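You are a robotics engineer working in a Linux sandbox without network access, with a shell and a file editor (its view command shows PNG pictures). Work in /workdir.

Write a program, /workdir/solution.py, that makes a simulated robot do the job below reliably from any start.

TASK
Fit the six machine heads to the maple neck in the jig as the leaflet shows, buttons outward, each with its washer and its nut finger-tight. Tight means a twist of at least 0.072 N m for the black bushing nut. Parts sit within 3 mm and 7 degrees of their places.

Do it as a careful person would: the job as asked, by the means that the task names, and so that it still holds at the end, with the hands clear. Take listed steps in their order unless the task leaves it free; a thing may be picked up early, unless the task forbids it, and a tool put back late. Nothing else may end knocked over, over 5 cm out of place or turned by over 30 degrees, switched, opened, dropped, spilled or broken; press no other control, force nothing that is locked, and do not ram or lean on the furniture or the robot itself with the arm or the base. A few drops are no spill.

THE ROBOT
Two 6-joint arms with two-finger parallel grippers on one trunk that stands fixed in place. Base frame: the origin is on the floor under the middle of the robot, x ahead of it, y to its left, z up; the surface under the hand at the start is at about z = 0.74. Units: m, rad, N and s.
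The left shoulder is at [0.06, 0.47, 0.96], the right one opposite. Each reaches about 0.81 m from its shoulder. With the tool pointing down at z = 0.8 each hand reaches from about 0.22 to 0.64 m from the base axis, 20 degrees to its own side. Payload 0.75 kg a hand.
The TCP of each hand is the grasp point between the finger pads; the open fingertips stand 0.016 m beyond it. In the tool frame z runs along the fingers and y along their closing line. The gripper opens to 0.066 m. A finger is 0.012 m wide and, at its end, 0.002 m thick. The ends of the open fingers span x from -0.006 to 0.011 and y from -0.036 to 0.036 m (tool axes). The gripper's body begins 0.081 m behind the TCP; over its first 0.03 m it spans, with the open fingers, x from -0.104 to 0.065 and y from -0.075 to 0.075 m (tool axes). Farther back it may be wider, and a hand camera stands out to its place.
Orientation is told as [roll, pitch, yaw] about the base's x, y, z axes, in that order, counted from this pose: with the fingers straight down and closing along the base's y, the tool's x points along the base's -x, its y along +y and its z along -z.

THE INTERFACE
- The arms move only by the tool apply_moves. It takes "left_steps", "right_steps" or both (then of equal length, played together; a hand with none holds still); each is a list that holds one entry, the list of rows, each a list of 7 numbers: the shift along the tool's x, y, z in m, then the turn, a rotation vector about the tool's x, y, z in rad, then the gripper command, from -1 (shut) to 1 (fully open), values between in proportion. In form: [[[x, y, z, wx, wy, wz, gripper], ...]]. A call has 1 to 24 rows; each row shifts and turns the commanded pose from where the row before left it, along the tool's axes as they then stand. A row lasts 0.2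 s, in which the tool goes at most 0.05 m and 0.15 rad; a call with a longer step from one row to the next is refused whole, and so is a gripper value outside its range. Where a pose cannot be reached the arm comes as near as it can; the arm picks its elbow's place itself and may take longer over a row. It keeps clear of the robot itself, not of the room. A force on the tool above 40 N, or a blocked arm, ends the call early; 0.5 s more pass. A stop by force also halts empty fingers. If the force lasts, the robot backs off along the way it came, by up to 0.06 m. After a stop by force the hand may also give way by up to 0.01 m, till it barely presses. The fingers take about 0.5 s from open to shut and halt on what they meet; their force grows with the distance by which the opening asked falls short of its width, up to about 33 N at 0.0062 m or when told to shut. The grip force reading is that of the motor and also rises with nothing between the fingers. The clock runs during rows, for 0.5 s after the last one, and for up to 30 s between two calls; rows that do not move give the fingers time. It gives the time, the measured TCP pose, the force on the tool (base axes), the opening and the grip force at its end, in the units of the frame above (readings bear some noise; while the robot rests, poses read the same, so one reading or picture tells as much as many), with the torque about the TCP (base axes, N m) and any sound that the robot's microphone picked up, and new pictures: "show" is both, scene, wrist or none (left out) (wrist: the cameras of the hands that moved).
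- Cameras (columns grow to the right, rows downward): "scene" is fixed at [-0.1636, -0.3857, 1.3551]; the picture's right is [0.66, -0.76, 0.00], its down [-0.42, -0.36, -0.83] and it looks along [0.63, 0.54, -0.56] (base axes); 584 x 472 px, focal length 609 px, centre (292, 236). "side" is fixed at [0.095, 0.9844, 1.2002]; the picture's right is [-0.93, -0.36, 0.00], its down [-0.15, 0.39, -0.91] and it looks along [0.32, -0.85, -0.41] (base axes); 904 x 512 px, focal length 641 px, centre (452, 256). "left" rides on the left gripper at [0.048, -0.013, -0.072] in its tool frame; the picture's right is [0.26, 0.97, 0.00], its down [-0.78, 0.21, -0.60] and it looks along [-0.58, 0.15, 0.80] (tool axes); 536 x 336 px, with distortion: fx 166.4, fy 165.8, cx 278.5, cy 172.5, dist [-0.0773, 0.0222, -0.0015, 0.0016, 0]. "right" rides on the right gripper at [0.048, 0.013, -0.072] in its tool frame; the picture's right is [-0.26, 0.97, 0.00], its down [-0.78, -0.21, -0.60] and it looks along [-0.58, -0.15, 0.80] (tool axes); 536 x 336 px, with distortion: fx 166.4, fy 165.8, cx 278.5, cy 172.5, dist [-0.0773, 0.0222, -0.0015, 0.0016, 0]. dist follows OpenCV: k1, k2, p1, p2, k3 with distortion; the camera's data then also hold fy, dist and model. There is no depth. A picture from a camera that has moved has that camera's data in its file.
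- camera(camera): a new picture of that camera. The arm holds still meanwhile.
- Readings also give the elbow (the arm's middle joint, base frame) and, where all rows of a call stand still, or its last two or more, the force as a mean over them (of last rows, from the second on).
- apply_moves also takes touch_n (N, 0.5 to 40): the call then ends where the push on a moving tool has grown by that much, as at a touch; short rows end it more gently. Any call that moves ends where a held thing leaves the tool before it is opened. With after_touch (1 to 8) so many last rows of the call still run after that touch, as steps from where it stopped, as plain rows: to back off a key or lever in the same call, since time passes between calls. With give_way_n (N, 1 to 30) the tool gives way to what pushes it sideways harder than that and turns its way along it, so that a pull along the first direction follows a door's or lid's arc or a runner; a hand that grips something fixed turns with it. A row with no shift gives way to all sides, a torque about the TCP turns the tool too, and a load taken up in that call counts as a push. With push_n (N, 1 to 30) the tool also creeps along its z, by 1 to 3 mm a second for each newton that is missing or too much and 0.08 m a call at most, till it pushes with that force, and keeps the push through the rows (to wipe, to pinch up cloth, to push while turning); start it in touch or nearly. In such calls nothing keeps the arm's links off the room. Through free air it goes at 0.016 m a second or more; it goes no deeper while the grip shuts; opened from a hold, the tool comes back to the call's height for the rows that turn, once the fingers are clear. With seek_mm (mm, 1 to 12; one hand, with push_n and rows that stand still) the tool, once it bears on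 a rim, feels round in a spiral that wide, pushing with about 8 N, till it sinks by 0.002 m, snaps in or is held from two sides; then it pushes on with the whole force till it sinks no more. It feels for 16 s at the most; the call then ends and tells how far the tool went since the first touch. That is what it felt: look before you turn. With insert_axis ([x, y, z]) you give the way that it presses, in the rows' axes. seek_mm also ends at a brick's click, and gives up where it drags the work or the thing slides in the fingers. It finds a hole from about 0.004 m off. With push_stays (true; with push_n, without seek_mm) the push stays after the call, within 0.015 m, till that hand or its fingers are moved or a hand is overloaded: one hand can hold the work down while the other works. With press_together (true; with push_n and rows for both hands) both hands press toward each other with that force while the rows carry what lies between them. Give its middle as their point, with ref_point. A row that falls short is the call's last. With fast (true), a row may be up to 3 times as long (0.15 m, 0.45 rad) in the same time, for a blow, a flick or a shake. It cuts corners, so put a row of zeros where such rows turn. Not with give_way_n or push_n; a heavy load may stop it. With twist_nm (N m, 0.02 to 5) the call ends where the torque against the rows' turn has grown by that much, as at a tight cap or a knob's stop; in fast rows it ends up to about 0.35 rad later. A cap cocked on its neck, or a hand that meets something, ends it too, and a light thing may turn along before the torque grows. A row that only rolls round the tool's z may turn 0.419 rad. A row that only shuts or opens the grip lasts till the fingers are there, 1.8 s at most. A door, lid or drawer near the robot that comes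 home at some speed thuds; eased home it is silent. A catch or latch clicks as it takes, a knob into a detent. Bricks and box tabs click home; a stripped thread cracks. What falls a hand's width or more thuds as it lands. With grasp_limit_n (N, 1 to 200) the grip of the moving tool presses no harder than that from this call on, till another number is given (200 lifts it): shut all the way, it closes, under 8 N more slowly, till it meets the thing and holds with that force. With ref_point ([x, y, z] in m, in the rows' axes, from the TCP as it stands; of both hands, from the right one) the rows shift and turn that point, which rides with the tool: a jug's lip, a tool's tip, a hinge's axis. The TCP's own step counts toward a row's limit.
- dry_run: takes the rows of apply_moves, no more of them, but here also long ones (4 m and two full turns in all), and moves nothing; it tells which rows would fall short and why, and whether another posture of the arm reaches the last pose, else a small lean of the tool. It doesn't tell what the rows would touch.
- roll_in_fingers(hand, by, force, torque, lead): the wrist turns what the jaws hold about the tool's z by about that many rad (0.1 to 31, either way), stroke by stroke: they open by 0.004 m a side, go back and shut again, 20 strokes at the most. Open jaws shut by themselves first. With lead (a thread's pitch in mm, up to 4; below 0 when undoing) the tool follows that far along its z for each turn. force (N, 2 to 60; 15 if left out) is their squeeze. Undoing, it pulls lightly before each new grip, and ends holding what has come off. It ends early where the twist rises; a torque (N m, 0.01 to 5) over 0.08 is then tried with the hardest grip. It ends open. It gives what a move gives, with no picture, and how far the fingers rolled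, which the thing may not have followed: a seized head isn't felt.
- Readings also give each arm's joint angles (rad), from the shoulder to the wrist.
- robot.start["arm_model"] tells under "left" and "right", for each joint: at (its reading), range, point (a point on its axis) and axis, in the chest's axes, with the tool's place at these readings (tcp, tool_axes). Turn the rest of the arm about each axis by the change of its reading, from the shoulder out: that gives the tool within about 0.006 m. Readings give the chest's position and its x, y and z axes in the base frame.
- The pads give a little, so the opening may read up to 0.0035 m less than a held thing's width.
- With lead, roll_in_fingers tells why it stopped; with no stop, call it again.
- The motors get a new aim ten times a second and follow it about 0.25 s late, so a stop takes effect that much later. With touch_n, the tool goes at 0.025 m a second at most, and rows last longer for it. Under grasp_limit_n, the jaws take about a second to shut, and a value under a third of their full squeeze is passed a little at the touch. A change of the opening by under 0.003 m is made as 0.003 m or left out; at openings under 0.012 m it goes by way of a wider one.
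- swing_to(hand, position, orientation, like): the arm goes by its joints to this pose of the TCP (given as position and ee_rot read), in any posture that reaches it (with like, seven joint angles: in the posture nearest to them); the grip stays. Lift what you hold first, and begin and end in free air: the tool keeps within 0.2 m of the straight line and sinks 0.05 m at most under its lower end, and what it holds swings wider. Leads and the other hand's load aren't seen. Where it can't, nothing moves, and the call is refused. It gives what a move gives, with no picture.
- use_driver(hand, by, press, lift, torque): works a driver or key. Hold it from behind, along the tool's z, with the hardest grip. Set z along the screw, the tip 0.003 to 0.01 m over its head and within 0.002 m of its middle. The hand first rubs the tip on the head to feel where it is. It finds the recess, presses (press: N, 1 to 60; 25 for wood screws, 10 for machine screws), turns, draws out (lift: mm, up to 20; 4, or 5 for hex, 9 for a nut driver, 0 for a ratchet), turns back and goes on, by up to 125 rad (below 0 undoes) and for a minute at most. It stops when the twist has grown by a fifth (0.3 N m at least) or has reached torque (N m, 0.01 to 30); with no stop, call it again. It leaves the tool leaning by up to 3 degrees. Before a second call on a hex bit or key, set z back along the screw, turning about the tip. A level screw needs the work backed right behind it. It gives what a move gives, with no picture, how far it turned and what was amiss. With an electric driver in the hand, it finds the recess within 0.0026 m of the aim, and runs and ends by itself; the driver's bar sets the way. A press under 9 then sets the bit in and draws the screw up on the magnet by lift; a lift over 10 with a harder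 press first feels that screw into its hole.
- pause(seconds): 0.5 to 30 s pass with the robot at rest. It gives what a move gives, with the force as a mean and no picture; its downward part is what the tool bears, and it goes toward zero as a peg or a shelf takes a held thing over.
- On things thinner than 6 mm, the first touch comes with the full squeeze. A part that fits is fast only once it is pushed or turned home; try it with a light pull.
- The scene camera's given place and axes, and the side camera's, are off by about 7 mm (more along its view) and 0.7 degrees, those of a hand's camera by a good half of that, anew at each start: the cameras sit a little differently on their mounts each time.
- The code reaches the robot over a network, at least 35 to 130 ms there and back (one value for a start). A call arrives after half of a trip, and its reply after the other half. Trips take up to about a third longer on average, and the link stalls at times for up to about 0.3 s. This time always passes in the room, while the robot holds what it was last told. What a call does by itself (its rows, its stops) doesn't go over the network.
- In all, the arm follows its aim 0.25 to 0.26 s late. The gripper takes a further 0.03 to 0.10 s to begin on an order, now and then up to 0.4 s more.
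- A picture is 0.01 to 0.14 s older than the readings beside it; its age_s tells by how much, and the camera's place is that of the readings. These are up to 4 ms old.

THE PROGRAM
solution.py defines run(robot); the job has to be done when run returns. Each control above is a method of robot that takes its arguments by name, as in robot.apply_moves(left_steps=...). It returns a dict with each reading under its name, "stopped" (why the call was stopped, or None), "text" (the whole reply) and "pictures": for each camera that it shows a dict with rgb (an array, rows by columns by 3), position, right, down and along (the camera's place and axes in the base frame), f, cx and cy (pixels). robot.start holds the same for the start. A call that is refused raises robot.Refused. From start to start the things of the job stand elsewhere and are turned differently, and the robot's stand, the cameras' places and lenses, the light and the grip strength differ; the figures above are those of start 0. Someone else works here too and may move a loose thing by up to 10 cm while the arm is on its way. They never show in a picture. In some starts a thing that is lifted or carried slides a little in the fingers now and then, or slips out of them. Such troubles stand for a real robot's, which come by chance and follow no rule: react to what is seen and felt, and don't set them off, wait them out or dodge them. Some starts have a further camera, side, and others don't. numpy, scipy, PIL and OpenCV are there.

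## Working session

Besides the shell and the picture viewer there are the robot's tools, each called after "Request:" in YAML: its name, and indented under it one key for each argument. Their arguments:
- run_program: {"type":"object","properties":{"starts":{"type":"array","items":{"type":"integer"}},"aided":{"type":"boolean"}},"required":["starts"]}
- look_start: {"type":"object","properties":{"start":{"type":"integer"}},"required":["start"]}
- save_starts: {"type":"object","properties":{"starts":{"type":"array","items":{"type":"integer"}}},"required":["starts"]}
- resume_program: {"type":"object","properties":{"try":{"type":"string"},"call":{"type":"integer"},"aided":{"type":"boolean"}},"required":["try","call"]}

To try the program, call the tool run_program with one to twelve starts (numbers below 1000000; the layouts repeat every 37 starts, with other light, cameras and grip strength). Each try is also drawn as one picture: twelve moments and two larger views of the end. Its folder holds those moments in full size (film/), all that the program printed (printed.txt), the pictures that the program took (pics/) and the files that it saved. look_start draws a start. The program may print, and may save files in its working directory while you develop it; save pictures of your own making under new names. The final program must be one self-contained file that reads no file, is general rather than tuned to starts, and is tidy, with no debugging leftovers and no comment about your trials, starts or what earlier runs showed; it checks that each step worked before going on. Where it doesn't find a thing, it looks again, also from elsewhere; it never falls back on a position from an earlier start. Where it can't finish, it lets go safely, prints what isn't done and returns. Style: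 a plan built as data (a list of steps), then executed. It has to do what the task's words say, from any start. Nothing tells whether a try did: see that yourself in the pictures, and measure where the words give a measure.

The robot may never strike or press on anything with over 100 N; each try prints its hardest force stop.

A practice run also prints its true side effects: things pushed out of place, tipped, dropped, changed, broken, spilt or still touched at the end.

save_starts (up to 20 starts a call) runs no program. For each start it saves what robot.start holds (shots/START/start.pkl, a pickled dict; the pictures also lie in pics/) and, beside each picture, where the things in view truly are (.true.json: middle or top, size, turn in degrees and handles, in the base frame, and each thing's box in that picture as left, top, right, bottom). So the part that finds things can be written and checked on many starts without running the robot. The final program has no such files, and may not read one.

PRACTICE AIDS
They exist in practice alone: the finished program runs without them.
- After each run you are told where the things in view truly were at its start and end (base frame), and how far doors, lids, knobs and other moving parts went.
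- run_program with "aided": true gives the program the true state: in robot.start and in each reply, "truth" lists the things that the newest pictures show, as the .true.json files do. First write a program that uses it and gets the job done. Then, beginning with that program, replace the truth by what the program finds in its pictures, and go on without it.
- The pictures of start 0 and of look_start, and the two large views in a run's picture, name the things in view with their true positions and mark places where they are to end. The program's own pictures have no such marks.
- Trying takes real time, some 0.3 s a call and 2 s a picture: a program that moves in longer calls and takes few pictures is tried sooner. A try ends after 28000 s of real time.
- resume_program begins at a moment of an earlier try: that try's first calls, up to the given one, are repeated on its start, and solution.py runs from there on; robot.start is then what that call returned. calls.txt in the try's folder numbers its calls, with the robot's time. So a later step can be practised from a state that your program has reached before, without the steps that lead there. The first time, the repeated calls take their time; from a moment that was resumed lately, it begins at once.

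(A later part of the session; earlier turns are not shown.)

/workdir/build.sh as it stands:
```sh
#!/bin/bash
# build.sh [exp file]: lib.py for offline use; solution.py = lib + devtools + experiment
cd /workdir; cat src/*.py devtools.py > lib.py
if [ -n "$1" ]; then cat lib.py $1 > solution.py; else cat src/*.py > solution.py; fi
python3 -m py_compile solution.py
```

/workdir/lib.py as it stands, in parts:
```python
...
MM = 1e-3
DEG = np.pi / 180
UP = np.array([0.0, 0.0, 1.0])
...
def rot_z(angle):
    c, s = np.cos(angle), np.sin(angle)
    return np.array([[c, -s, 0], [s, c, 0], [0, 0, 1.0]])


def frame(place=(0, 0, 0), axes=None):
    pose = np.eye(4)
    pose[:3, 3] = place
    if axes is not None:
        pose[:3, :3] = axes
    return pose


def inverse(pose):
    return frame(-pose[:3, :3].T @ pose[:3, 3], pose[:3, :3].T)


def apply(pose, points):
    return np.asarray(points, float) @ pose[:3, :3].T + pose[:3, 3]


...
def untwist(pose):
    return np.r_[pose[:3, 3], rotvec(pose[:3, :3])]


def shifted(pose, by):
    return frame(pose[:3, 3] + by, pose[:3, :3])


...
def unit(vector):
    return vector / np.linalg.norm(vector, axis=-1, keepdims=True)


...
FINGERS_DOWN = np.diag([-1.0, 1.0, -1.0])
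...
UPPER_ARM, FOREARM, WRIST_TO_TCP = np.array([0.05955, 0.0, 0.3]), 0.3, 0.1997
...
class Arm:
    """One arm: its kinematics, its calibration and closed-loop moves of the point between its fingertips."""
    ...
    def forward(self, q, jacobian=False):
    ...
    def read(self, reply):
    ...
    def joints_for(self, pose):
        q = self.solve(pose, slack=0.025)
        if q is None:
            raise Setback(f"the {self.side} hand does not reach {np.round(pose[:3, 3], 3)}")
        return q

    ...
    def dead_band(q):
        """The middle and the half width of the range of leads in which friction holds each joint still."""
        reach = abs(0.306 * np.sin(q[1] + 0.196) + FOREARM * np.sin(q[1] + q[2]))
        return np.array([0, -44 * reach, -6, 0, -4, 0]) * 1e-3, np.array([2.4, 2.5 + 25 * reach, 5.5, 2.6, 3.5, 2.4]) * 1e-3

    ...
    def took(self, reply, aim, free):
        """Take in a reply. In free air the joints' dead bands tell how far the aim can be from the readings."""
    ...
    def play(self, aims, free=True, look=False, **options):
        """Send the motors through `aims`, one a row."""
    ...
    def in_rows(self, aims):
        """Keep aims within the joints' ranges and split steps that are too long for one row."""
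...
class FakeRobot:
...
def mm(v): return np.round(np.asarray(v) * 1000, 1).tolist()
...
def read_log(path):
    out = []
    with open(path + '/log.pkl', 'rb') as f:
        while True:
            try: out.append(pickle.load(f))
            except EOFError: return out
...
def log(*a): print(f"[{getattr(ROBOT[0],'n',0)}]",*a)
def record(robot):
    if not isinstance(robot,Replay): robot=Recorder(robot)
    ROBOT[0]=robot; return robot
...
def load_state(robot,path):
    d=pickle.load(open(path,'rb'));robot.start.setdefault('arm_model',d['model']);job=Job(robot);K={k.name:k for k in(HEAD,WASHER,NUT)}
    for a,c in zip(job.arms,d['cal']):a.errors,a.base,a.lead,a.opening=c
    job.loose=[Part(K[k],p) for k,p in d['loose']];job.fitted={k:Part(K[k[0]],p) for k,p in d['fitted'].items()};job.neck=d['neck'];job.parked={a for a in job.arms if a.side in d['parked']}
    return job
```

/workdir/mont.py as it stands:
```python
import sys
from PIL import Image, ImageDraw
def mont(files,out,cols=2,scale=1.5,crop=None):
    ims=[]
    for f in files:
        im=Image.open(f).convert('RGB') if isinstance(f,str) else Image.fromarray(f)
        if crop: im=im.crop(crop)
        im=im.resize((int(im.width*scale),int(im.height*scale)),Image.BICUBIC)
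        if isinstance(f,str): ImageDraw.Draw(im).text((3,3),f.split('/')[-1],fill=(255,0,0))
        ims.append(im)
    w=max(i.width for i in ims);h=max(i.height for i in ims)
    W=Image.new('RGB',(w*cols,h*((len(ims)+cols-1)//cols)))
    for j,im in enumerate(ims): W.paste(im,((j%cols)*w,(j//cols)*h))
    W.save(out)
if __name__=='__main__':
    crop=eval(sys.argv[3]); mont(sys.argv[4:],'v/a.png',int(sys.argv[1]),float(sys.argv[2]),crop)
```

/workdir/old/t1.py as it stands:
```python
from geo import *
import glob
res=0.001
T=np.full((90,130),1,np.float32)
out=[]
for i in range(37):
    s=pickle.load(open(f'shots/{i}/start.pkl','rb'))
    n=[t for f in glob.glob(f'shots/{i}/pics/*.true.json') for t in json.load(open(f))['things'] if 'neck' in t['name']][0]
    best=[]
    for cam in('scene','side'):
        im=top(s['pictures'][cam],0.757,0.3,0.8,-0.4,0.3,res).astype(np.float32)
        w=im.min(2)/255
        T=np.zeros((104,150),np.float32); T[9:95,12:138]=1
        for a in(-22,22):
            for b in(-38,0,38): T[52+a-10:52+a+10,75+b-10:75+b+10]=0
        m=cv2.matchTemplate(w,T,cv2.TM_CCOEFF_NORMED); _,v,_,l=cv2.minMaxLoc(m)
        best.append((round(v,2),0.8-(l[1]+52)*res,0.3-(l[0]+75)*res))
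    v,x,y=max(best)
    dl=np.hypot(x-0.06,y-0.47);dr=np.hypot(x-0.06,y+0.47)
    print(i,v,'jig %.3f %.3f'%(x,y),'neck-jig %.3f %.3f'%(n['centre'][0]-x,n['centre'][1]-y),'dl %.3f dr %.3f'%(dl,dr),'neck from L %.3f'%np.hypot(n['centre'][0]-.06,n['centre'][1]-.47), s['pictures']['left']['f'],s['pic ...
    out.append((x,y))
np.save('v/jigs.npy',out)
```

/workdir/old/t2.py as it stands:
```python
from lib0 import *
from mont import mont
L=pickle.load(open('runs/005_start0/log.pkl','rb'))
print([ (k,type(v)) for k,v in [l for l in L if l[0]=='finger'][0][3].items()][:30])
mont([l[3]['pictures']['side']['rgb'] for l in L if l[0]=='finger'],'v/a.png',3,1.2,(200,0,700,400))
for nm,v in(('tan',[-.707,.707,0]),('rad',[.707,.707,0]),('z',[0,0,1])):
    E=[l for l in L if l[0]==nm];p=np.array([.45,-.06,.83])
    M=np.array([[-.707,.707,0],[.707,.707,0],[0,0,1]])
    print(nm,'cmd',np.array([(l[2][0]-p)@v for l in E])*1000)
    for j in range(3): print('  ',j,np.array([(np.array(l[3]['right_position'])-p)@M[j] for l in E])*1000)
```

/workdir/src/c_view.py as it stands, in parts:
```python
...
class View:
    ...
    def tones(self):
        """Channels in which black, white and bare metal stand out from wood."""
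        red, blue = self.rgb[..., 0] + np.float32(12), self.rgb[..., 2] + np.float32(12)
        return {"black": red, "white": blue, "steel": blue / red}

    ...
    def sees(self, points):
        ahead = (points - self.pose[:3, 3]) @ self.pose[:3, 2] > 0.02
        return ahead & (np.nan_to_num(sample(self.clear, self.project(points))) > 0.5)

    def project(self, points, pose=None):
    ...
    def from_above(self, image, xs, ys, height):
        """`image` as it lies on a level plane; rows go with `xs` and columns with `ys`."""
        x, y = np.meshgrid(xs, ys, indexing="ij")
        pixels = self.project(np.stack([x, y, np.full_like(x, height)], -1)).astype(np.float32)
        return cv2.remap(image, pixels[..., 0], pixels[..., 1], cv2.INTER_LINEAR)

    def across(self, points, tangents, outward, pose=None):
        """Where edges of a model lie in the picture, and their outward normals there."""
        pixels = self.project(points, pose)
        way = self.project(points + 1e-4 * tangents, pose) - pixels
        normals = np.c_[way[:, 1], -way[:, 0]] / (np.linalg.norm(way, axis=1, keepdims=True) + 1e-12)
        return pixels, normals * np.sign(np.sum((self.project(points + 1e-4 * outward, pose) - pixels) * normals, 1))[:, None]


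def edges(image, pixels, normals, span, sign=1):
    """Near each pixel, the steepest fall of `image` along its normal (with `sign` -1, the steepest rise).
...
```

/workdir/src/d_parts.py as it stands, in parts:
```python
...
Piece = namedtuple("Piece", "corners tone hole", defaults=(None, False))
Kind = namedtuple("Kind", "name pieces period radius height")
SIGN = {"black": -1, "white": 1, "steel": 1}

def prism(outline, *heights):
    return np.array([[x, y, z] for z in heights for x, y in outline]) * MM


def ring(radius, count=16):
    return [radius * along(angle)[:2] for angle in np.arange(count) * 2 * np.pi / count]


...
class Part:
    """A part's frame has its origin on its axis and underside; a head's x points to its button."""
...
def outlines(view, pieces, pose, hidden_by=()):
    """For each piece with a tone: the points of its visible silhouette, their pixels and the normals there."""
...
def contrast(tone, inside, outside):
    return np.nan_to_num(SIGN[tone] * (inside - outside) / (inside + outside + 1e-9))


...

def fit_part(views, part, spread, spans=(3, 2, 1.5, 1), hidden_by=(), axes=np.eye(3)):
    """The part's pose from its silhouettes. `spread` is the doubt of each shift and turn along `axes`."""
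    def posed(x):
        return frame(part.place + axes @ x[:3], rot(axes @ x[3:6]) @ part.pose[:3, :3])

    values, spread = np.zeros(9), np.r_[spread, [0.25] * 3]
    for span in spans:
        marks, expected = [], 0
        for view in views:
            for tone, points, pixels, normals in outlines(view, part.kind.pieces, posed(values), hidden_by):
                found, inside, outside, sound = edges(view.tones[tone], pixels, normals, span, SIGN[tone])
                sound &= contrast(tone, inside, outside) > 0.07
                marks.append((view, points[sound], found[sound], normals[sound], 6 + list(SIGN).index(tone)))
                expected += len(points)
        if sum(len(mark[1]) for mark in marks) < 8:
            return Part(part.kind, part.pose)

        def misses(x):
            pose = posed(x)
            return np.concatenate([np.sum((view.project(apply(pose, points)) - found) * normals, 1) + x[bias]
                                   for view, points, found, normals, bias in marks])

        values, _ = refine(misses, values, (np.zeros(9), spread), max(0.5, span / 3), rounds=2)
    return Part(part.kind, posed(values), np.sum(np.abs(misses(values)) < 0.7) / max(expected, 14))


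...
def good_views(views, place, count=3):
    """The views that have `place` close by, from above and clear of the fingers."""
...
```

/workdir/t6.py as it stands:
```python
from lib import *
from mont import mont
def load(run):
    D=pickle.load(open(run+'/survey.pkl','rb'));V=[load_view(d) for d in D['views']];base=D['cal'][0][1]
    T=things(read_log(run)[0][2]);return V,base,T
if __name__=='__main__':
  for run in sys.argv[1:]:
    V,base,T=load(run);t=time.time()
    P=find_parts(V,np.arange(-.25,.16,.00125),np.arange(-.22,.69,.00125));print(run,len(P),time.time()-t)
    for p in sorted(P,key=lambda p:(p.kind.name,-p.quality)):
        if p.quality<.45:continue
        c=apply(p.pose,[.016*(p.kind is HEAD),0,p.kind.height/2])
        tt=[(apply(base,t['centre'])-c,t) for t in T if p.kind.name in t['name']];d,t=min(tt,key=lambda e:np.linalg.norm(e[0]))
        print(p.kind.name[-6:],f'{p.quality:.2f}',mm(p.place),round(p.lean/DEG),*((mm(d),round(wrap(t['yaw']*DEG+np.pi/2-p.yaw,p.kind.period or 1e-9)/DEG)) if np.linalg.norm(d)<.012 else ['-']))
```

```bash
cd /workdir && cat > t13.py <<'E'
from lib import *
np.set_printoptions(precision=2)
for run in sys.argv[1:]:
  Lg=read_log(run);S=Lg[0][2]
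  S.setdefault('arm_model',pickle.load(open('runs/011_start0/heads.pkl','rb'))['model'])
  a=Arm(FakeRobot(S),'left');print(run)
  for i,(n,kw,r) in enumerate(Lg):
    if 'left_steps' in kw or n=='swing_to':
        a.read(r);J=a.forward(a.q,True);P=a.forward(a.q);w=-P[:3,2]*WRIST_TO_TCP
        Jw=J[:3]+np.cross(J[3:].T,w).T
        F=np.array(r['left_ft_force']);M=r.get('left_mean force');
        print(i,a.q[1:3],'tau',(Jw.T@F)[:3],'mean',None if M is None else (Jw.T@M)[:3],'tcp',(J[:3].T@F)[1:3],'r %.3f %.3f'%(-Jw[2,1],-J[2,1]),(r['stopped'] or '')[:25])
print(Lg[1][2]['text'][-700:])
E
python3 t13.py runs/012_start0 runs/013_start0 runs/014_start0
```

```text
runs/012_start0
2 [0.93 0.92] tau [-0.68 -2.12 -1.26] mean None tcp [-2.52 -1.66] r 0.565 0.592 
3 [0.95 0.94] tau [ 0.33 -1.33 -0.75] mean [ 0.06 -1.81 -1.04] tcp [-1.53 -0.95] r 0.564 0.590 
4 [1.   0.94] tau [-0.21 -2.53  0.16] mean None tcp [-0.26  2.42] r 0.565 0.590 
5 [1.   0.93] tau [0.09 3.04 0.37] mean None tcp [ 1.26 -1.42] r 0.565 0.593 
6 [0.99 0.94] tau [0.35 2.81 0.79] mean None tcp [ 1.93 -0.09] r 0.564 0.592 
7 [0.99 0.94] tau [-0.01 -1.16 -0.98] mean None tcp [-1.9  -1.73] r 0.564 0.594 
8 [0.99 0.95] tau [-0.01 -1.52 -0.7 ] mean None tcp [-1.5  -0.67] r 0.563 0.592 
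9 [1.02 0.94] tau [-0.15 -1.97  0.43] mean None tcp [0.27 2.66] r 0.564 0.589 
10 [1.02 0.94] tau [-0.23 -1.7   0.41] mean [-0.05 -1.89  0.41] tcp [0.3  2.41] r 0.564 0.590 
11 [1.02 0.94] tau [ 0.05 -1.54  0.98] mean [ 0.08 -1.81  0.5 ] tcp [1.29 3.81] r 0.564 0.591 
12 [1.02 0.94] tau [0.31 6.76 2.43] mean [-0.05  6.78  2.44] tcp [5.53 1.19] r 0.564 0.587 
13 [1.02 0.94] tau [0.14 9.15 1.98] mean [0.21 8.88 1.93] tcp [ 5.23 -1.93] r 0.564 0.584 
15 [1.02 0.93] tau [0.   1.56 0.18] mean [-0.11 12.27  3.28] tcp [ 0.59 -0.79] r 0.565 0.578 stopped in row 11 (left h
16 [1.01 0.92] tau [-0.16  1.93  0.54] mean None tcp [ 1.24 -0.15] r 0.566 0.574 stopped in row 12 (left h
17 [1.01 0.92] tau [-0.08  1.48  0.4 ] mean None tcp [ 0.9  -0.18] r 0.566 0.570 stopped in row 8 (left ha
runs/013_start0
1 [1.02 0.91] tau [0.11 5.   2.75] mean [0.01 4.17 2.56] tcp [5.75 3.51] r 0.567 0.596 
2 [1.02 0.92] tau [0.23 7.99 1.28] mean [0.05 7.66 1.21] tcp [ 3.79 -2.91] r 0.567 0.595 
3 [1.02 0.92] tau [-0.03  8.24  1.05] mean [-0.26  8.41  1.19] tcp [ 3.48 -3.71] r 0.566 0.595 
4 [1.02 0.92] tau [-0.44  8.45  2.07] mean [0.06 8.74 2.2 ] tcp [ 5.26 -1.12] r 0.566 0.594 
5 [1.02 0.92] tau [0.54 8.63 2.11] mean [0.15 8.98 2.22] tcp [ 5.36 -1.16] r 0.566 0.594 
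6 [1.02 0.92] tau [0.04 1.75 0.73] mean [-0.1   9.47  1.96] tcp [1.6  0.57] r 0.567 0.595 stopped in row 4 (left ha
7 [1.02 0.94] tau [0.15 9.62 1.86] mean [-0.09  9.22  1.63] tcp [ 5.18 -2.59] r 0.565 0.589 
8 [1.02 0.95] tau [-0.2   8.11  0.9 ] mean [-0.21  8.31  1.02] tcp [ 3.35 -3.86] r 0.563 0.589 
9 [1.02 0.95] tau [-0.43  6.21  1.59] mean [0.05 6.23 1.35] tcp [ 4.09 -0.53] r 0.563 0.590 
runs/014_start0
1 [1.02 0.91] tau [0.02 2.04 0.98] mean None tcp [2.04 0.98] r 0.567 0.578 stopped (left hand): the 
2 [1.02 0.91] tau [-0.35  1.64  0.72] mean [0.05 1.23 0.93] tcp [1.52 0.6 ] r 0.567 0.578 
3 [0.94 1.11] tau [0.23 1.6  2.1 ] mean None tcp [3.46 3.96] r 0.543 0.551 stopped (left hand): the 
4 [0.94 1.1 ] tau [-0.13  0.99  2.17] mean [0.15 0.73 2.19] tcp [3.37 4.56] r 0.544 0.551 
5 [0.86 1.24] tau [-1.27 -1.36 -2.03] mean None tcp [-3.06 -3.74] r 0.525 0.533 stopped in row 3 (left ha
6 [0.45 1.51] tau [-0.2   5.37  0.25] mean [-0.09  5.14  0.33] tcp [ 2.83 -2.28] r 0.462 0.504 
7 [0.44 1.5 ] tau [-0.07  5.63  2.63] mean [0.09 5.99 2.72] tcp [5.33 2.33] r 0.461 0.501 
8 [0.44 1.5 ] tau [-0.28  2.8   1.33] mean [0.05 2.9  1.46] tcp [2.66 1.19] r 0.460 0.499 
9 [0.44 1.51] tau [-0.01  0.9   2.08] mean [0.03 1.18 0.9 ] tcp [2.52 3.7 ] r 0.460 0.498 
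10 [0.45 1.51] tau [-0.3   0.62  1.62] mean [-0.04  0.64  0.72] tcp [1.93 2.93] r 0.462 0.498 
11 [0.45 1.51] tau [-0.15  0.52  0.5 ] mean [-0.11  0.58  0.41] tcp [0.75 0.74] r 0.462 0.498 
12 [0.46 1.51] tau [-0.26  0.71  0.18] mean [0.   0.51 0.3 ] tcp [ 0.52 -0.02] r 0.463 0.497 
13 [0.48 1.51] tau [-0.27  1.37  1.75] mean [-0.12  0.97  1.41] tcp [2.41 2.8 ] r 0.465 0.496 
_joint angles: [0.335, 1.021, 0.0, 0.915, 0.394, 1.175, -1.328]
left_elbow: [0.3309, 0.375, 1.0661]
right_position: [0.4771, -0.0497, 0.9072]
right_ee_rot: [-0.058, -0.098, 0.801]
right_ft_force: [-3.2, -3.2, -0.6]
right_torque: [0.09, 0.04, 0.01]
right_gripper_width: 0.0659
right_grasp_force: 0.1
right_joint angles: [0.808, 0.906, 0.0, 0.639, -0.058, 1.501, 0.01]
right_elbow: [0.2479, -0.2731, 1.0978]
chest position: [0.0001, 0.0, 0.96]
chest axes: [[1.0, 0.0, -0.0001], [0.0, 1.0, 0.0], [0.0001, 0.0, 1.0]]
stops so far: 1, the hardest at 40 N
stopped (left hand): the force on the tool passed its limit at 40 N (the readings are from after the stop); the commanded pose is now the measured one
```

```bash
cd /workdir
cat > exp.py <<'E'
def swing(arm,q):
    P=arm.forward(q);M=P[:3,:3]@FINGERS_DOWN
    rpy=[np.arctan2(M[2,1],M[2,2]),-np.arcsin(M[2,0]),np.arctan2(M[1,0],M[0,0])]
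    r=arm.robot.swing_to(hand=arm.side,position=[float(x) for x in P[:3,3]],orientation=[float(x) for x in rpy],like=[float(x) for x in np.insert(q,2,0)])
    arm.took(r,q,False)
def run(robot):
    j=load_state(record(robot),'/workdir/runs/012_start0/lifted.pkl')
    L,R=j.arms
    np.set_printoptions(precision=2)
    def show(tag,q0):
        r=L.reply;J=L.forward(L.q,True);P=L.forward(L.q);w=-P[:3,2]*WRIST_TO_TCP;Jw=J[:3]+np.cross(J[3:].T,w).T
        M=np.array(r.get('left_mean force') or r['left_ft_force'])
        log(tag,'dq',mm(L.q-q0)[1:3],'lead',mm(L.lead-L.dead_band(L.q)[0])[1:3],'tau',(Jw.T@M)[1:3],'r %.3f %.3f'%(-Jw[2,1],-J[2,1]),round(np.linalg.norm(M)),(r['stopped'] or '')[:10])
        return r['stopped']
    swing(L,L.q+L.dead_band(L.q)[0]+[0,-.02,-.005,0,0,0]);show('sync',L.q)
    g=L.pose;out=unit((g[:3,3]-L.root)*[1,1,0])
    for d in (.03,.05,.07,.09,.11):
        q=L.joints_for(shifted(g,d*out+.0*UP));a=q+L.dead_band(q)[0]+[0,-.003,-.01,0,0,0]
        L.play(L.in_rows(list(np.linspace(L.q+L.lead,a,8)))+[a]*3,free=False);show(f'at {d}',q);q0=L.q.copy()
        for e in (30,40,50,60):
            a=q0+L.dead_band(q0)[0]+[0,-e*1e-3,-.015-e*1e-4,0,0,0]
            L.play([a]*5,free=False)
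            if show(f'  {e}',q0):return
            if L.q[1]<q0[1]-.008:break
E
./build.sh exp.py
```

```text
(no output)
```

Request:
resume_program:
  try: "014_start0"
  call: 239

```text
start 0: the program ran to its end; ended at 569 s after 21 calls; force stops 3, the hardest at 40 N; side effects: nt neck is still touched; picture: runs/015_start0/film.png
truly, at the start (base frame, m): maple guitar neck middle [0.592, 0.18, 0.753], turned -90.0 degrees; black machine head middle [0.371, 0.18, 0.763], turned -167.0 degrees; steel washer middle [0.286, 0.175, 0.741], turned 82.0 degrees; black machine head middle [0.343, 0.553, 0.763], turned -58.0 degrees; steel washer middle [0.332, 0.098, 0.741], turned 90.0 degrees; black machine head middle [0.335, 0.483, 0.763], turned 79.0 degrees; steel washer middle [0.37, -0.048, 0.741], turned 105.0 degrees; black machine head middle [0.323, 0.3, 0.763], turned -69.0 degrees; steel washer middle [0.372, -0.113, 0.741], turned 55.0 degrees; black machine head middle [0.337, 0.412, 0.763], turned -165.0 degrees; steel washer middle [0.281, 0.013, 0.741], turned 95.0 degrees; black machine head middle [0.373, 0.043, 0.763], turned 131.0 degrees; steel washer middle [0.314, -0.106, 0.741], turned 92.0 degrees; black bushing nut middle [0.328, 0.155, 0.743], turned -115.0 degrees; black bushing nut middle [0.383, 0.237, 0.743], turned -56.0 degrees; black bushing nut middle [0.381, 0.106, 0.743], turned 37.0 degrees
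truly, at the end (base frame, m): maple guitar neck middle [0.587, 0.126, 0.904], turned -89.0 degrees; black machine head middle [0.494, -0.086, 0.776], turned -90.0 degrees; steel washer middle [0.286, 0.175, 0.741], turned 82.0 degrees; black machine head middle [0.425, -0.045, 0.775], turned 90.0 degrees; steel washer middle [0.332, 0.098, 0.741], turned 90.0 degrees; black machine head middle [0.458, -0.033, 0.779], turned -101.0 degrees; steel washer middle [0.37, -0.048, 0.741], turned 105.0 degrees; black machine head middle [0.424, -0.004, 0.775], turned 91.0 degrees; steel washer middle [0.372, -0.113, 0.741], turned 55.0 degrees; black machine head middle [0.425, -0.087, 0.775], turned 90.0 degrees; steel washer middle [0.281, 0.013, 0.741], turned 95.0 degrees; black machine head middle [0.524, -0.009, 0.77], turned -97.0 degrees; steel washer middle [0.314, -0.106, 0.741], turned 92.0 degrees; black bushing nut middle [0.328, 0.155, 0.743], turned -115.0 degrees; black bushing nut middle [0.383, 0.237, 0.743], turned -56.0 degrees; black bushing nut middle [0.381, 0.106, 0.743], turned 37.0 degrees
[1] sync dq [0.0, 0.0] lead [-20.0, -4.2] tau [4.82 0.94] r 0.463 0.497 13 
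[2] at 0.03 dq [-15.4, 12.6] lead [12.3, -22.6] tau [1.08 2.76] r 0.490 0.527 14 
[3]   30 dq [-1.4, -3.2] lead [-28.6, -14.8] tau [5.61 2.02] r 0.490 0.529 12 
[4]   40 dq [-12.5, -4.9] lead [-27.6, -14.1] tau [5.84 2.58] r 0.489 0.530 12 
[5] at 0.05 dq [-9.5, 2.1] lead [6.5, -12.1] tau [1.04 2.58] r 0.511 0.548 14 
[6]   30 dq [-0.5, -4.8] lead [-29.5, -13.2] tau [5.83 2.65] r 0.512 0.550 11 
[7]   40 dq [-5.4, -10.5] lead [-34.6, -8.5] tau [6.27 2.95] r 0.512 0.551 12 
[8]   50 dq [-18.7, -12.0] lead [-31.3, -8.0] tau [6.17 2.48] r 0.510 0.552 12 
[9] at 0.07 dq [-12.5, 6.7] lead [9.4, -16.7] tau [1.08 2.54] r 0.531 0.568 15 
[10]   30 dq [-0.4, -4.8] lead [-29.6, -13.2] tau [5.66 2.67] r 0.531 0.568 10 
[11]   40 dq [-7.5, -9.5] lead [-32.5, -9.5] tau [6.35 2.24] r 0.530 0.570 13 
[12]   50 dq [-18.9, -10.6] lead [-31.1, -9.4] tau [6.22 1.48] r 0.529 0.571 17 
[13] at 0.09 dq [-17.8, 15.2] lead [14.7, -25.2] tau [1.17 2.53] r 0.550 0.587 18 
[14]   30 dq [-0.6, -14.8] lead [-29.4, -3.2] tau [5.24 2.7 ] r 0.550 0.590 9 
[15]   40 dq [-7.2, -14.4] lead [-32.8, -4.6] tau [6.4  1.44] r 0.549 0.591 20 
[16]   50 dq [-9.4, -13.2] lead [-40.7, -6.8] tau [7.49 1.5 ] r 0.549 0.591 24 
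[17] at 0.11 dq [-17.0, 13.2] lead [13.9, -23.2] tau [1.08 2.17] r 0.570 0.608 21 
[18]   30 dq [-1.6, -28.1] lead [-28.4, 10.1] tau [4.43 2.72] r 0.570 0.611 10 
[19]   40 dq [-2.0, -23.9] lead [-38.0, 4.9] tau [6.65 2.05] r 0.570 0.612 20 
[20]   50 dq [-2.8, -21.0] lead [-47.3, 1.0] tau [8.02 2.13] r 0.570 0.612 28 
[21]   60 dq [-3.8, -21.3] lead [-56.2, 0.3] tau [9.31 2.55] r 0.570 0.611 31
```

```bash
cd /workdir && ls v old; cat t10.py; head -30 t1.py t2.py | cut -c1-220
```

```text
old:
kin.py
st.py
t1.py
t10.py
t11.py
t2.py
t3.py
t4.py
t5.py
t6.py
t7.py
t8.py
t9.py

v:
F.pkl
F2.pkl
G.pkl
a.png
allp.pkl
b.png
c.png
cal0.pkl
headviews.pkl
jigs.npy
m0.png
m1.png
m2.png
from t6 import *
run='runs/009_start26';D=pickle.load(open(run+'/survey.pkl','rb'));j=Job(FakeRobot(read_log(run)[0][2]))
for a,(e,b) in zip(j.arms,D['cal']):a.errors,a.base=e,b
j.loose=find_parts([load_view(d) for d in D['views']],BENCH_X,BENCH_Y);t=time.time()
for index in range(6):
  seat=SEATS[index];o=[]
  for arm in j.arms:
    leaving=grip_costs(arm,HEAD,seat[:3,3],j.ground())
    for head in [p for p in j.loose if p.kind is HEAD]:
        c=best_carry(arm,HEAD,head.pose,grip_costs(arm,HEAD,head.place*[1,1,0],j.ground(without=head)),seat,leaving);o.append(f'{c.cost:.1f}/{c.tilt/DEG:.0f}')
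  print(index,*o,round(time.time()-t,1))
==> t1.py <==
from lib import *
L=pickle.load(open('runs/005_start0/log.pkl','rb'));s=pickle.load(open('shots/0/start.pkl','rb'))
arms={h:Arm(FakeRobot(s),h) for h in('left','right')}
V=[]
for tag,h,cmd,r in L:
    if tag=='cal': arms[h].read(r);V.append(arms[h].seen())
t=time.time();sc,J=spot_plate(V[0],np.arange(.25,.8,.002),np.arange(-.35,.3,.002));print(sc,mm(J[:3,3]),time.time()-t)
for a in arms.values():a.base=inverse(J)@a.base
S=[]
for v in V:
    v.locate();sc,J=spot_plate(v,np.arange(-.1,.1,.002),np.arange(-.12,.12,.002));r=fit_plate(v,inverse(J)@v.pose)
    if r:S.append((v,*r))
    else:print('no',sc)
print(len(S),time.time()-t)
for sub in(S[::3],S):
    A=list(arms.values());calibrate(A,sub,{});M={a:fit_fingers([v for v,_,_ in sub if v.arm is a and v.width>.01]) for a in A}
    for a in A:print(mm(a.errors[6:12]),mm(M[a][0]))
    calibrate(A,sub,M);print(time.time()-t,mm(inverse(A[0].base)[:3,3]))
    for a in A:print(mm(a.errors))
    E=[]
    for v,p,_ in S: v.locate();c=apply(inverse(p),[0,0,.016]);E.append(apply(v.pose,c)-[0,0,.016])
    print('rms',np.round(np.std(E,0)*1000,2).tolist(),mm(np.abs(E).max(0)))

==> t2.py <==
from lib import *
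import json,glob
from PIL import Image
s=pickle.load(open('shots/0/start.pkl','rb'))
arms={h:Arm(FakeRobot(s),h) for h in('left','right')}
V=[]
W=[66,66,40,20,66,30,50,14,66, 66,40,20,66,30,50,14,66]
for f,w in zip(sorted(glob.glob('runs/006_start0/pics/0*.json'))[4:],W):
    d=json.load(open(f));d['rgb']=np.array(Image.open(f[:-4]+'png').convert('RGB'));a=arms['left' if 'left' in f else 'right']
    cam=frame(d['position'],np.array([d['right'],d['down'],d['along']]).T)
    a.q=a.backward(cam@inverse(a.mount));a.width=w*MM;V.append(View(d,a))
sc,J=spot_plate(V[0],np.arange(.25,.8,.002),np.arange(-.35,.3,.002));print(sc,mm(J[:3,3]))
for a in arms.values():a.base=inverse(J)@a.base
S=[]
for v in V:
    v.locate();sc,J=spot_plate(v,np.arange(-.09,.09,.002),np.arange(-.114,.114,.002));r=fit_plate(v,inverse(J)@v.pose)
    if r:S.append((v,*r));print(round(sc,2),mm(J[:3,3]),mm(untwist(inverse(v.pose)@r[0])),np.round(np.sqrt(np.diag(np.linalg.inv(r[1])))*1e3,2).tolist())
    else:print('no',sc)
A=list(arms.values())
M={a:fit_fingers([v for v in V if v.arm is a]) for a in A}
for a in A:print(mm(M[a][0]),np.round(np.sqrt(np.diag(np.linalg.inv(M[a][1])))*1e3,2).tolist())
for i in range(4):
    t=time.time();calibrate(A,S,M);print(time.time()-t,mm(inverse(A[0].base)[:3,3]))
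    for a in A:print(mm(a.errors))
    E=[]
    for v,p,_ in S: v.locate();c=apply(inverse(p),[0,0,.016]);E.append(apply(v.pose,c)-[0,0,.016])
    print('rms',np.round(np.std(E,0)*1000,2).tolist(),mm(np.abs(E).max(0)))
H=[]
for f in sorted(glob.glob('runs/006_start0/pics/0*.json'))[21:]:
    d=json.load(open(f));d['rgb']=np.array(Image.open(f[:-4]+'png').convert('RGB'));a=arms['right']
```

```bash
cd /workdir && python3 - <<'E'
import numpy as np,json
J=np.load('v/jigs.npy');print(J.shape)
rows=[]
for s in range(37):
    n=[t for t in json.load(open(f'shots/{s}/pics/000_scene.true.json'))['things'] if 'neck' in t['name']][0]
    j=J[s][:2];P=[j+[x,y] for x in(-.022,.022) for y in(-.042,0,.042)]
    d=sorted(min(np.hypot(*(p-[.06,.47])),np.hypot(*(p-[.06,-.47]))) for p in P)
    rows.append((d[-1],s,j,n,d))
for w,s,j,n,d in sorted(rows,key=lambda r:r[0]):print(s,np.round(j,3),'neck %.3f %.3f'%(n['centre'][0]-j[0],n['centre'][1]-.2335-j[1]),'posts',np.round(d,2))
E
```

```text
(37, 2)
27 [ 0.477 -0.325] neck 0.216 0.321 posts [0.41 0.42 0.44 0.45 0.46 0.48]
25 [ 0.532 -0.323] neck 0.152 0.305 posts [0.46 0.47 0.49 0.51 0.52 0.53]
15 [ 0.415 -0.102] neck 0.136 0.043 posts [0.47 0.5  0.5  0.53 0.53 0.56]
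24 [ 0.404 -0.088] neck 0.134 0.013 posts [0.47 0.5  0.5  0.53 0.53 0.56]
35 [ 0.478 -0.135] neck 0.119 -0.054 posts [0.49 0.52 0.53 0.55 0.55 0.58]
30 [ 0.461 -0.105] neck 0.109 -0.033 posts [0.5  0.53 0.53 0.56 0.56 0.59]
20 [ 0.41  -0.013] neck 0.124 0.027 posts [0.53 0.55 0.56 0.56 0.58 0.59]
21 [ 0.454 -0.089] neck 0.152 0.086 posts [0.5  0.53 0.54 0.56 0.56 0.59]
14 [ 0.465 -0.096] neck 0.123 0.006 posts [0.51 0.54 0.54 0.57 0.57 0.6 ]
10 [0.411 0.002] neck 0.120 -0.067 posts [0.54 0.54 0.57 0.57 0.57 0.6 ]
28 [ 0.47  -0.095] neck 0.130 -0.022 posts [0.51 0.54 0.55 0.57 0.57 0.6 ]
1 [ 0.429 -0.006] neck 0.171 -0.006 posts [0.55 0.56 0.58 0.58 0.58 0.61]
4 [ 0.5   -0.106] neck 0.135 -0.047 posts [0.53 0.55 0.56 0.58 0.59 0.62]
34 [0.461 0.065] neck 0.128 0.013 posts [0.52 0.55 0.56 0.59 0.59 0.62]
19 [ 0.493 -0.097] neck 0.149 0.002 posts [0.53 0.56 0.56 0.58 0.59 0.62]
13 [ 0.455 -0.056] neck 0.142 0.080 posts [0.53 0.56 0.56 0.59 0.59 0.62]
32 [0.455 0.056] neck 0.118 0.046 posts [0.53 0.56 0.56 0.59 0.59 0.62]
29 [0.456 0.01 ] neck 0.133 -0.022 posts [0.56 0.58 0.59 0.59 0.61 0.62]
0 [ 0.453 -0.036] neck 0.139 -0.017 posts [0.54 0.57 0.57 0.59 0.6  0.62]
26 [ 0.458 -0.033] neck 0.103 -0.197 posts [0.55 0.58 0.58 0.59 0.61 0.62]
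3 [ 0.46  -0.049] neck 0.115 0.086 posts [0.54 0.57 0.57 0.6  0.6  0.63]
8 [ 0.456 -0.045] neck 0.133 -0.070 posts [0.54 0.57 0.57 0.6  0.6  0.63]
6 [ 0.516 -0.106] neck 0.135 -0.038 posts [0.54 0.57 0.58 0.59 0.6  0.63]
12 [ 0.493 -0.075] neck 0.144 0.060 posts [0.54 0.57 0.58 0.6  0.6  0.63]
2 [ 0.465 -0.005] neck 0.133 -0.051 posts [0.57 0.58 0.6  0.6  0.61 0.63]
16 [0.464 0.004] neck 0.128 0.018 posts [0.57 0.58 0.6  0.6  0.61 0.63]
18 [ 0.484 -0.06 ] neck 0.105 -0.016 posts [0.55 0.57 0.58 0.6  0.61 0.63]
33 [ 0.502 -0.019] neck 0.135 -0.112 posts [0.59 0.61 0.62 0.62 0.64 0.65]
11 [ 0.502 -0.055] neck 0.153 -0.002 posts [0.56 0.59 0.6  0.62 0.62 0.65]
5 [ 0.525 -0.079] neck 0.111 -0.026 posts [0.56 0.59 0.6  0.62 0.62 0.65]
22 [0.508 0.   ] neck 0.114 0.014 posts [0.6  0.6  0.63 0.64 0.64 0.66]
31 [0.522 0.011] neck 0.104 0.020 posts [0.61 0.62 0.64 0.64 0.65 0.67]
23 [ 0.575 -0.105] neck 0.114 -0.000 posts [0.59 0.61 0.63 0.64 0.65 0.67]
9 [0.556 0.081] neck 0.128 -0.045 posts [0.59 0.61 0.62 0.64 0.65 0.67]
36 [0.557 0.011] neck 0.128 -0.039 posts [0.63 0.65 0.66 0.67 0.68 0.69]
17 [ 0.574 -0.047] neck 0.097 -0.010 posts [0.62 0.65 0.66 0.68 0.68 0.71]
7 [ 0.609 -0.041] neck 0.125 0.064 posts [0.65 0.68 0.69 0.71 0.71 0.74]
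```

```bash
cd /workdir && ls runs/014_start0/pics && python3 mont.py 2 1.45 None runs/012_start0/pics/259_right.png runs/012_start0/pics/261_left.png runs/012_start0/pics/270_left.png $(ls runs/014_start0/pics/*right.png | tail -1)
```

```text
277_side.json
277_side.png
287_right.json
287_right.png
```

View /workdir/v/a.png

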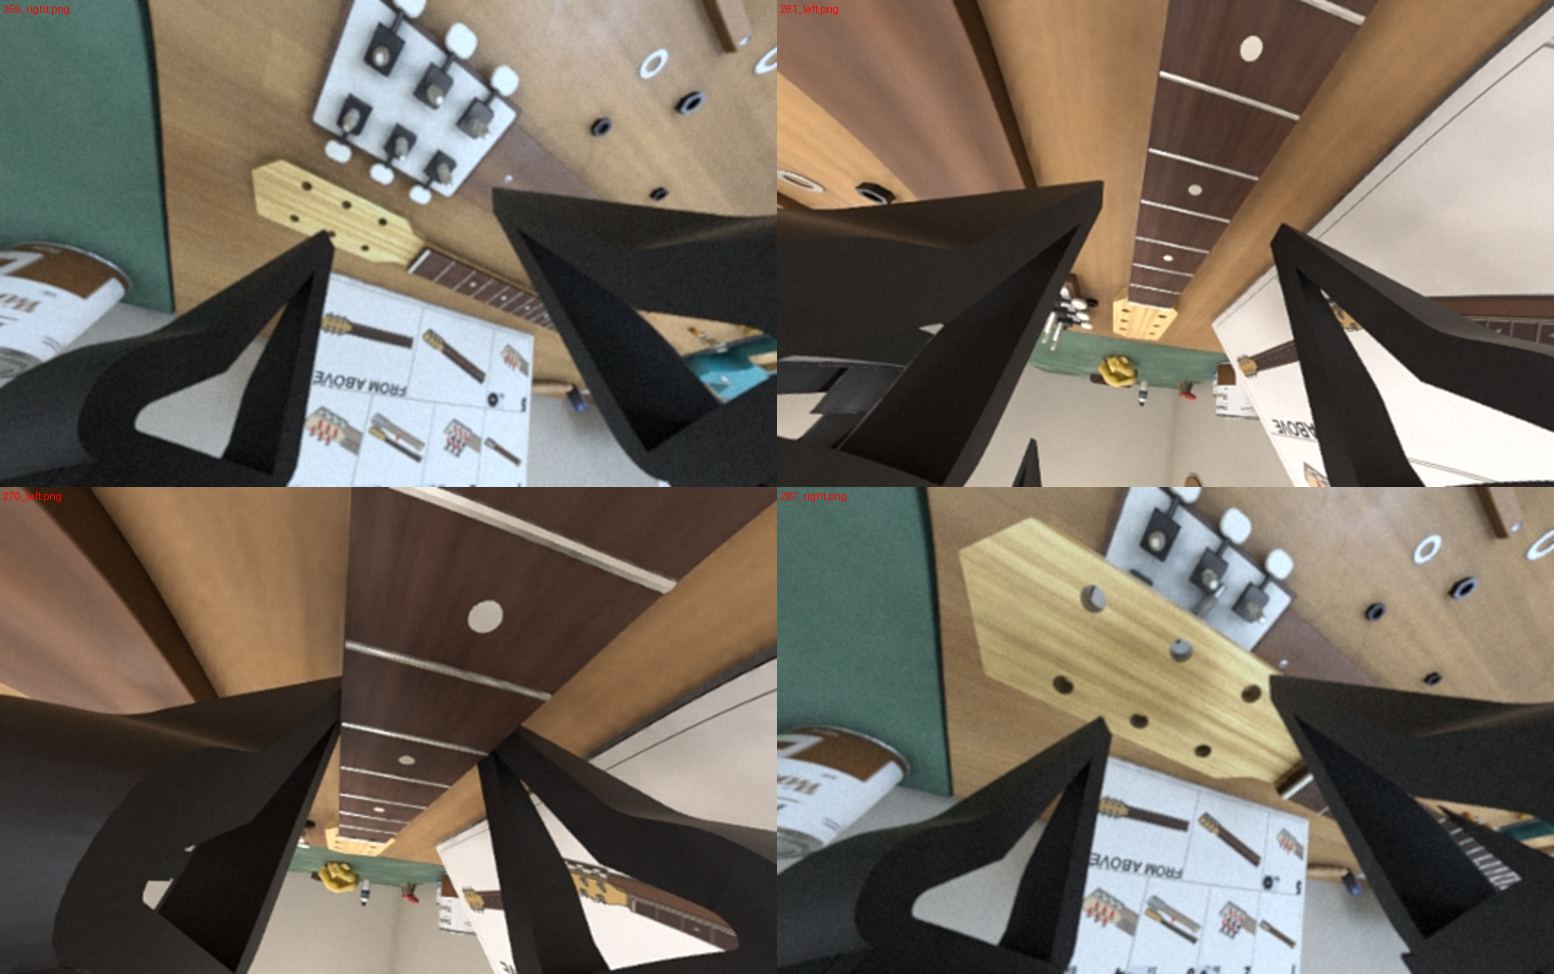

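```bash
cd /workdir
python3 - <<'E'
import re
s=open('src/c_view.py').read()
s=s.replace('''        red, blue = self.rgb[..., 0] + np.float32(12), self.rgb[..., 2] + np.float32(12)
        return {"black": red, "white": blue, "steel": blue / red}''','''        red, green, blue = np.moveaxis(self.rgb + np.float32(12), -1, 0)
        return {"black": red, "white": blue, "steel": blue / red, "maple": (red + green) / 2}''')
s=s.replace('"""Channels in which black, white and bare metal stand out from wood."""','"""Channels in which black, white, bare metal and maple stand out from the bench."""')
open('src/c_view.py','w').write(s)
s=open('src/d_parts.py').read()
s=s.replace('SIGN = {"black": -1, "white": 1, "steel": 1}','SIGN = {"black": -1, "white": 1, "steel": 1, "maple": 1}')
s=s.replace('values, spread = np.zeros(9), np.r_[spread, [0.25] * 3]','values, spread = np.zeros(10), np.r_[spread, [0.25] * 4]').replace('(np.zeros(9), spread)','(np.zeros(10), spread)')
s=s.replace('axes=np.eye(3)):','axes=np.eye(3), trace=outlines):').replace('in outlines(view, part.kind.pieces, posed(values), hidden_by):','in trace(view, part.kind.pieces, posed(values), hidden_by):')
open('src/d_parts.py','w').write(s)
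E
cat > src/d_partsneck.py <<'E'


# ------------------------------------------------------------------------------------------------ the neck

HEADSTOCK = np.array([[-21.5, 103], [-24, 82], [-37, 62], [-36.5, -70], [-12, -92], [36.5, -78], [37, 62], [24, 82], [21.5, 103]])
FRETBOARD = np.array([[-27.5, 565], [-21.5, 106], [21.5, 106], [27.5, 565]])
HOLES = np.array([[x, y] for x in (22, -22) for y in (-42, 0, 42)])
HEADSTOCK_TOP, FRETBOARD_TOP = 14 * MM, 26 * MM
NECK = Kind("neck", [Piece(prism(HEADSTOCK[2:7], 0, 14))]
            + [Piece(prism([[x, y + more] for x in (-27, 27) for more in (0, 50.5)], 0, 27)) for y in np.arange(62, 560, 50.5)], 2 * np.pi, 0.33, 27 * MM)


def border(corners, spacing):
    """Points along a polygon that runs counter-clockwise, with their outward normals."""
    points, normals = [], []
    for a, b in zip(corners, corners[1:]):
        count = max(1, int(np.linalg.norm(b - a) / spacing))
        points += [a + (b - a) * share for share in (np.arange(count) + 0.5) / count]
        normals += [unit(np.array([b[1] - a[1], a[0] - b[0], 0]))] * count
    return prism(points, 0), np.array(normals)


def neck_edges():
    rims = np.array([hole + offset for hole in HOLES for offset in ring(5.0, 12)])
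    inward = np.tile(-prism(ring(1.0, 12), 0) / MM, (len(HOLES), 1))
    return [("maple", HEADSTOCK_TOP, HEADSTOCK_TOP, prism(rims, 0), inward),
            ("maple", HEADSTOCK_TOP, HEADSTOCK_TOP, *border(HEADSTOCK[1:8], 6)),
            ("black", FRETBOARD_TOP, FRETBOARD_TOP - 6 * MM, *border(FRETBOARD[[2, 3, 0, 1]], 9))]


def neck_outlines(view, _, pose, hidden_by=(), reach=1.0):
    """Like `outlines`, for the holes, the headstock's rim and the fretboard's sides up to `reach` along the neck."""
    for tone, top, bottom, points, outward in neck_edges():
        outward, rays = outward @ pose[:3, :3].T, view.pose[:3, 3] - apply(pose, points)
        points = points + np.where(np.sum(outward * rays, 1) > 0, bottom, top)[:, None] * UP
        shown = view.sees(apply(pose, points)) & (points[:, 1] < reach) & (rays[:, 2] / np.sum(rays ** 2, 1) > 1.6)
        if shown.any():
            yield tone, points[shown], *view.across(apply(pose, points[shown]), np.cross(outward[shown], pose[:3, 2]), outward[shown])


def headstock_pattern(local):
    """How bright the headstock, its holes and the fretboard's start look at these places."""
    x, y = local[..., 0] / MM, local[..., 1] / MM + 20
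    near, far = (np.interp(y, *HEADSTOCK[side].T[::-1]) for side in (slice(4, None, -1), slice(4, None)))
    holes = np.min([np.hypot(x - a, y - b) for a, b in HOLES], 0) < 5
    return np.where((x > near) & (x < far) & (y < 105), np.where(holes, -0.5, 1.0), 0.0) - ((np.abs(x) < 22) & (y >= 105))


def spot_neck(views, xs, ys):
    """Search the stretch of bench `xs` by `ys` for the headstock; gives the best match's score and the neck's pose."""
    step, best = xs[1] - xs[0], (0.0, None)
    rows, columns = int(0.06 / step), int(0.125 / step)
    grid = np.stack(np.meshgrid(np.arange(-rows, rows + 1), np.arange(-columns, columns + 1), indexing="ij"), -1) * step
    flats = [np.where(view.from_above(view.clear, xs, ys, HEADSTOCK_TOP), np.log(view.from_above(view.tones["maple"], xs, ys, HEADSTOCK_TOP) + 1), np.nan)
             for view in views]
    flats = [np.nan_to_num(flat, nan=np.nanmedian(flat)).astype(np.float32) for flat in flats if np.isfinite(flat).mean() > 0.1]
    for yaw in np.arange(-30, 31, 3) * DEG:
        pattern = cv2.GaussianBlur(headstock_pattern(grid @ rot_z(yaw)[:2, :2]).astype(np.float32), (0, 0), 1.5 * MM / step)
        for flat in flats:
            _, score, _, (j, i) = cv2.minMaxLoc(cv2.matchTemplate(flat + np.indices(flat.shape).sum(0).astype(np.float32) % 2 * 0.05, pattern, cv2.TM_CCOEFF_NORMED))
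            if score > best[0]:
                best = (score, frame([xs[i + rows], ys[j + columns], 0], rot_z(yaw)) @ frame([0, -20 * MM, 0]))
    return best


def fit_neck(views, pose, spread):
    """The neck's pose from its edges, working outward from the headstock."""
    for reach, spans in ((0.15, (4, 3)), (0.3, (4, 3)), (1.0, (4, 3, 2, 1.5))):
        neck = fit_part(views, Part(NECK, pose), spread, spans, axes=pose[:3, :3], trace=functools.partial(neck_outlines, reach=reach))
        pose = neck.pose
    return neck
E
./build.sh exp.py; cat > t14.py <<'E'
from t6 import *
ims=[]
for run in sys.argv[1:]:
    V,base,T=load(run);n=[t for t in T if 'neck' in t['name']][0];t=time.time()
    sc,P=spot_neck(V,np.arange(0,.3,.002),np.arange(-.36,.3,.002));t1=time.time()-t
    N=fit_neck(V,P,np.r_[5*MM,5*MM,2*MM,.003,.005,.05])
    print(run,round(sc,2),mm(P[:3,3]),mm(untwist(N.pose)),round(N.quality,2),'truth',mm(apply(inverse(N.pose)@base,n['centre'])),n['yaw'],round(t1,1),round(time.time()-t,1))
    R={}
    for v in V:
        for tone,pts,px,nr in neck_outlines(v,None,N.pose):
            f,i,o,s=edges(v.tones[tone],px,nr,3,SIGN[tone]);s&=contrast(tone,i,o)>.07
            W=apply(N.pose,pts)
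            for p,e,ok,w,nn in zip(pts,np.sum((f-px)*nr,1),s,W,nr):
                if not ok:continue
                hole=np.linalg.norm(HOLES-p[:2]/MM,axis=1).min()<6
                key=('hole',) if hole else (tone,int(np.sign(p[0])),int(p[1]/MM//(100 if tone=='black' else 35)),round(p[2]/MM))
                R.setdefault(key,[]).append(e*np.linalg.norm(w-v.pose[:3,3])/166*1e3)
    if len(sys.argv)<4:print({k:(round(float(np.median(e)),1),len(e)) for k,e in sorted(R.items())})
    v=good_views(V,N.place+[0,.03,0])[0];im=cv2.resize(v.rgb,None,fx=3,fy=3,interpolation=cv2.INTER_CUBIC)
    for tone,pts,px,nr in neck_outlines(v,None,N.pose):
        for p in px:cv2.circle(im,tuple(np.round(p*3+1).astype(int).tolist()),1,(255,0,0),-1)
    c=(v.project(N.place+[0,.05,0])*3).astype(int);c=np.clip(c,300,[1608-300,1008-300]);ims.append(im[c[1]-300:c[1]+300,c[0]-300:c[0]+300])
mont(ims,'v/a.png',3,.85)
E
python3 t14.py runs/010_start0 runs/009_start26; python3 t14.py runs/010_start0 runs/009_start{7,23,12,26,32}
```

```text
runs/010_start0 0.88 [128.0, -16.0, 0.0] [128.3, -14.3, -0.0, -2.4, 1.2, -4.9] 0.99 truth [1.0, 233.5, 13.2] -90.0 1.2 2.3
{('black', -1, 1, 20): (-0.0, 98), ('black', -1, 2, 20): (-0.2, 55), ('black', -1, 3, 20): (-0.4, 23), ('black', -1, 4, 20): (-0.2, 23), ('black', -1, 5, 20): (0.0, 14), ('black', -1, 5, 26): (4.2, 3), ('black', 1, 1, 26): (-0.6, 83), ('black', 1, 2, 26): (-0.4, 18), ('black', 1, 3, 26): (-0.1, 17), ('black', 1, 4, 26): (-0.1, 15), ('black', 1, 5, 26): (0.0, 1), ('hole',): (0.3, 957), ('maple', -1, -3, 14): (0.4, 102), ('maple', -1, -2, 14): (0.2, 105), ('maple', -1, -1, 14): (0.2, 97), ('maple', -1, 0, 14): (0.2, 85), ('maple', -1, 1, 14): (0.2, 106), ('maple', -1, 2, 14): (0.0, 31), ('maple', 1, -3, 14): (0.2, 73), ('maple', 1, -2, 14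): (-0.0, 54), ('maple', 1, -1, 14): (0.3, 60), ('maple', 1, 0, 14): (0.4, 65), ('maple', 1, 1, 14): (0.5, 54), ('maple', 1, 2, 14): (0.4, 20)}
runs/009_start26 0.89 [105.0, -194.0, 0.0] [105.8, -191.4, -0.0, -3.2, -2.1, 30.9] 0.86 truth [1.2, 236.3, 13.4] -88.0 1.1 2.2
{('black', -1, 1, 20): (0.1, 122), ('black', -1, 1, 26): (-1.4, 8), ('black', -1, 2, 20): (-0.1, 124), ('black', -1, 2, 26): (-1.6, 10), ('black', -1, 3, 20): (-0.3, 94), ('black', -1, 4, 20): (-0.6, 40), ('black', -1, 5, 20): (0.2, 19), ('black', -1, 5, 26): (4.7, 3), ('black', 1, 1, 26): (-0.7, 106), ('black', 1, 2, 26): (-0.4, 131), ('black', 1, 3, 26): (-0.2, 90), ('black', 1, 4, 26): (-0.2, 21), ('black', 1, 5, 26): (0.0, 9), ('hole',): (0.2, 433), ('maple', -1, -3, 14): (0.0, 15), ('maple', -1, -2, 14): (0.4, 18), ('maple', -1, -1, 14): (0.2, 38), ('maple', -1, 0, 14): (0.2, 41), ('maple', -1, 1, 14): (0.2, 62), ('maple', -1, 2, 14): (0.1, 26), ('maple', 1, -3, 14): (0.2, 19), ('maple', 1, -2, 14): (-0.1, 18), ('maple', 1, -1, 14): (0.3, 21), ('maple', 1, 0, 14): (0.4, 35), ('maple', 1, 1, 14): (0.4, 43), ('maple', 1, 2, 14): (0.4, 20)}
runs/010_start0 0.88 [128.0, -16.0, 0.0] [128.3, -14.3, -0.0, -2.4, 1.2, -4.9] 0.99 truth [1.0, 233.5, 13.2] -90.0 1.0 2.0
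runs/009_start7 0.87 [126.0, 60.0, 0.0] [126.4, 61.5, 0.1, -1.9, -2.0, 15.3] 0.98 truth [-2.3, 238.9, 13.1] -89.0 1.3 2.0
runs/009_start23 0.85 [130.0, -20.0, 0.0] [129.9, -16.7, 0.0, -5.3, 0.6, 11.1] 0.9 truth [-5.5, 235.5, 14.2] -89.0 0.9 1.7
runs/009_start12 0.85 [141.0, 74.0, 0.0] [141.8, 75.2, 0.1, -1.8, -2.3, 69.5] 0.98 truth [-0.5, 241.0, 12.8] -86.0 0.9 1.6
runs/009_start26 0.89 [105.0, -194.0, 0.0] [105.8, -191.4, -0.0, -3.2, -2.1, 30.9] 0.86 truth [1.2, 236.3, 13.4] -88.0 1.0 1.9
runs/009_start32 0.86 [125.0, 40.0, 0.0] [125.2, 40.8, 0.0, -2.8, -1.2, 57.4] 0.96 truth [-3.9, 235.0, 12.8] -87.0 0.9 1.8
```

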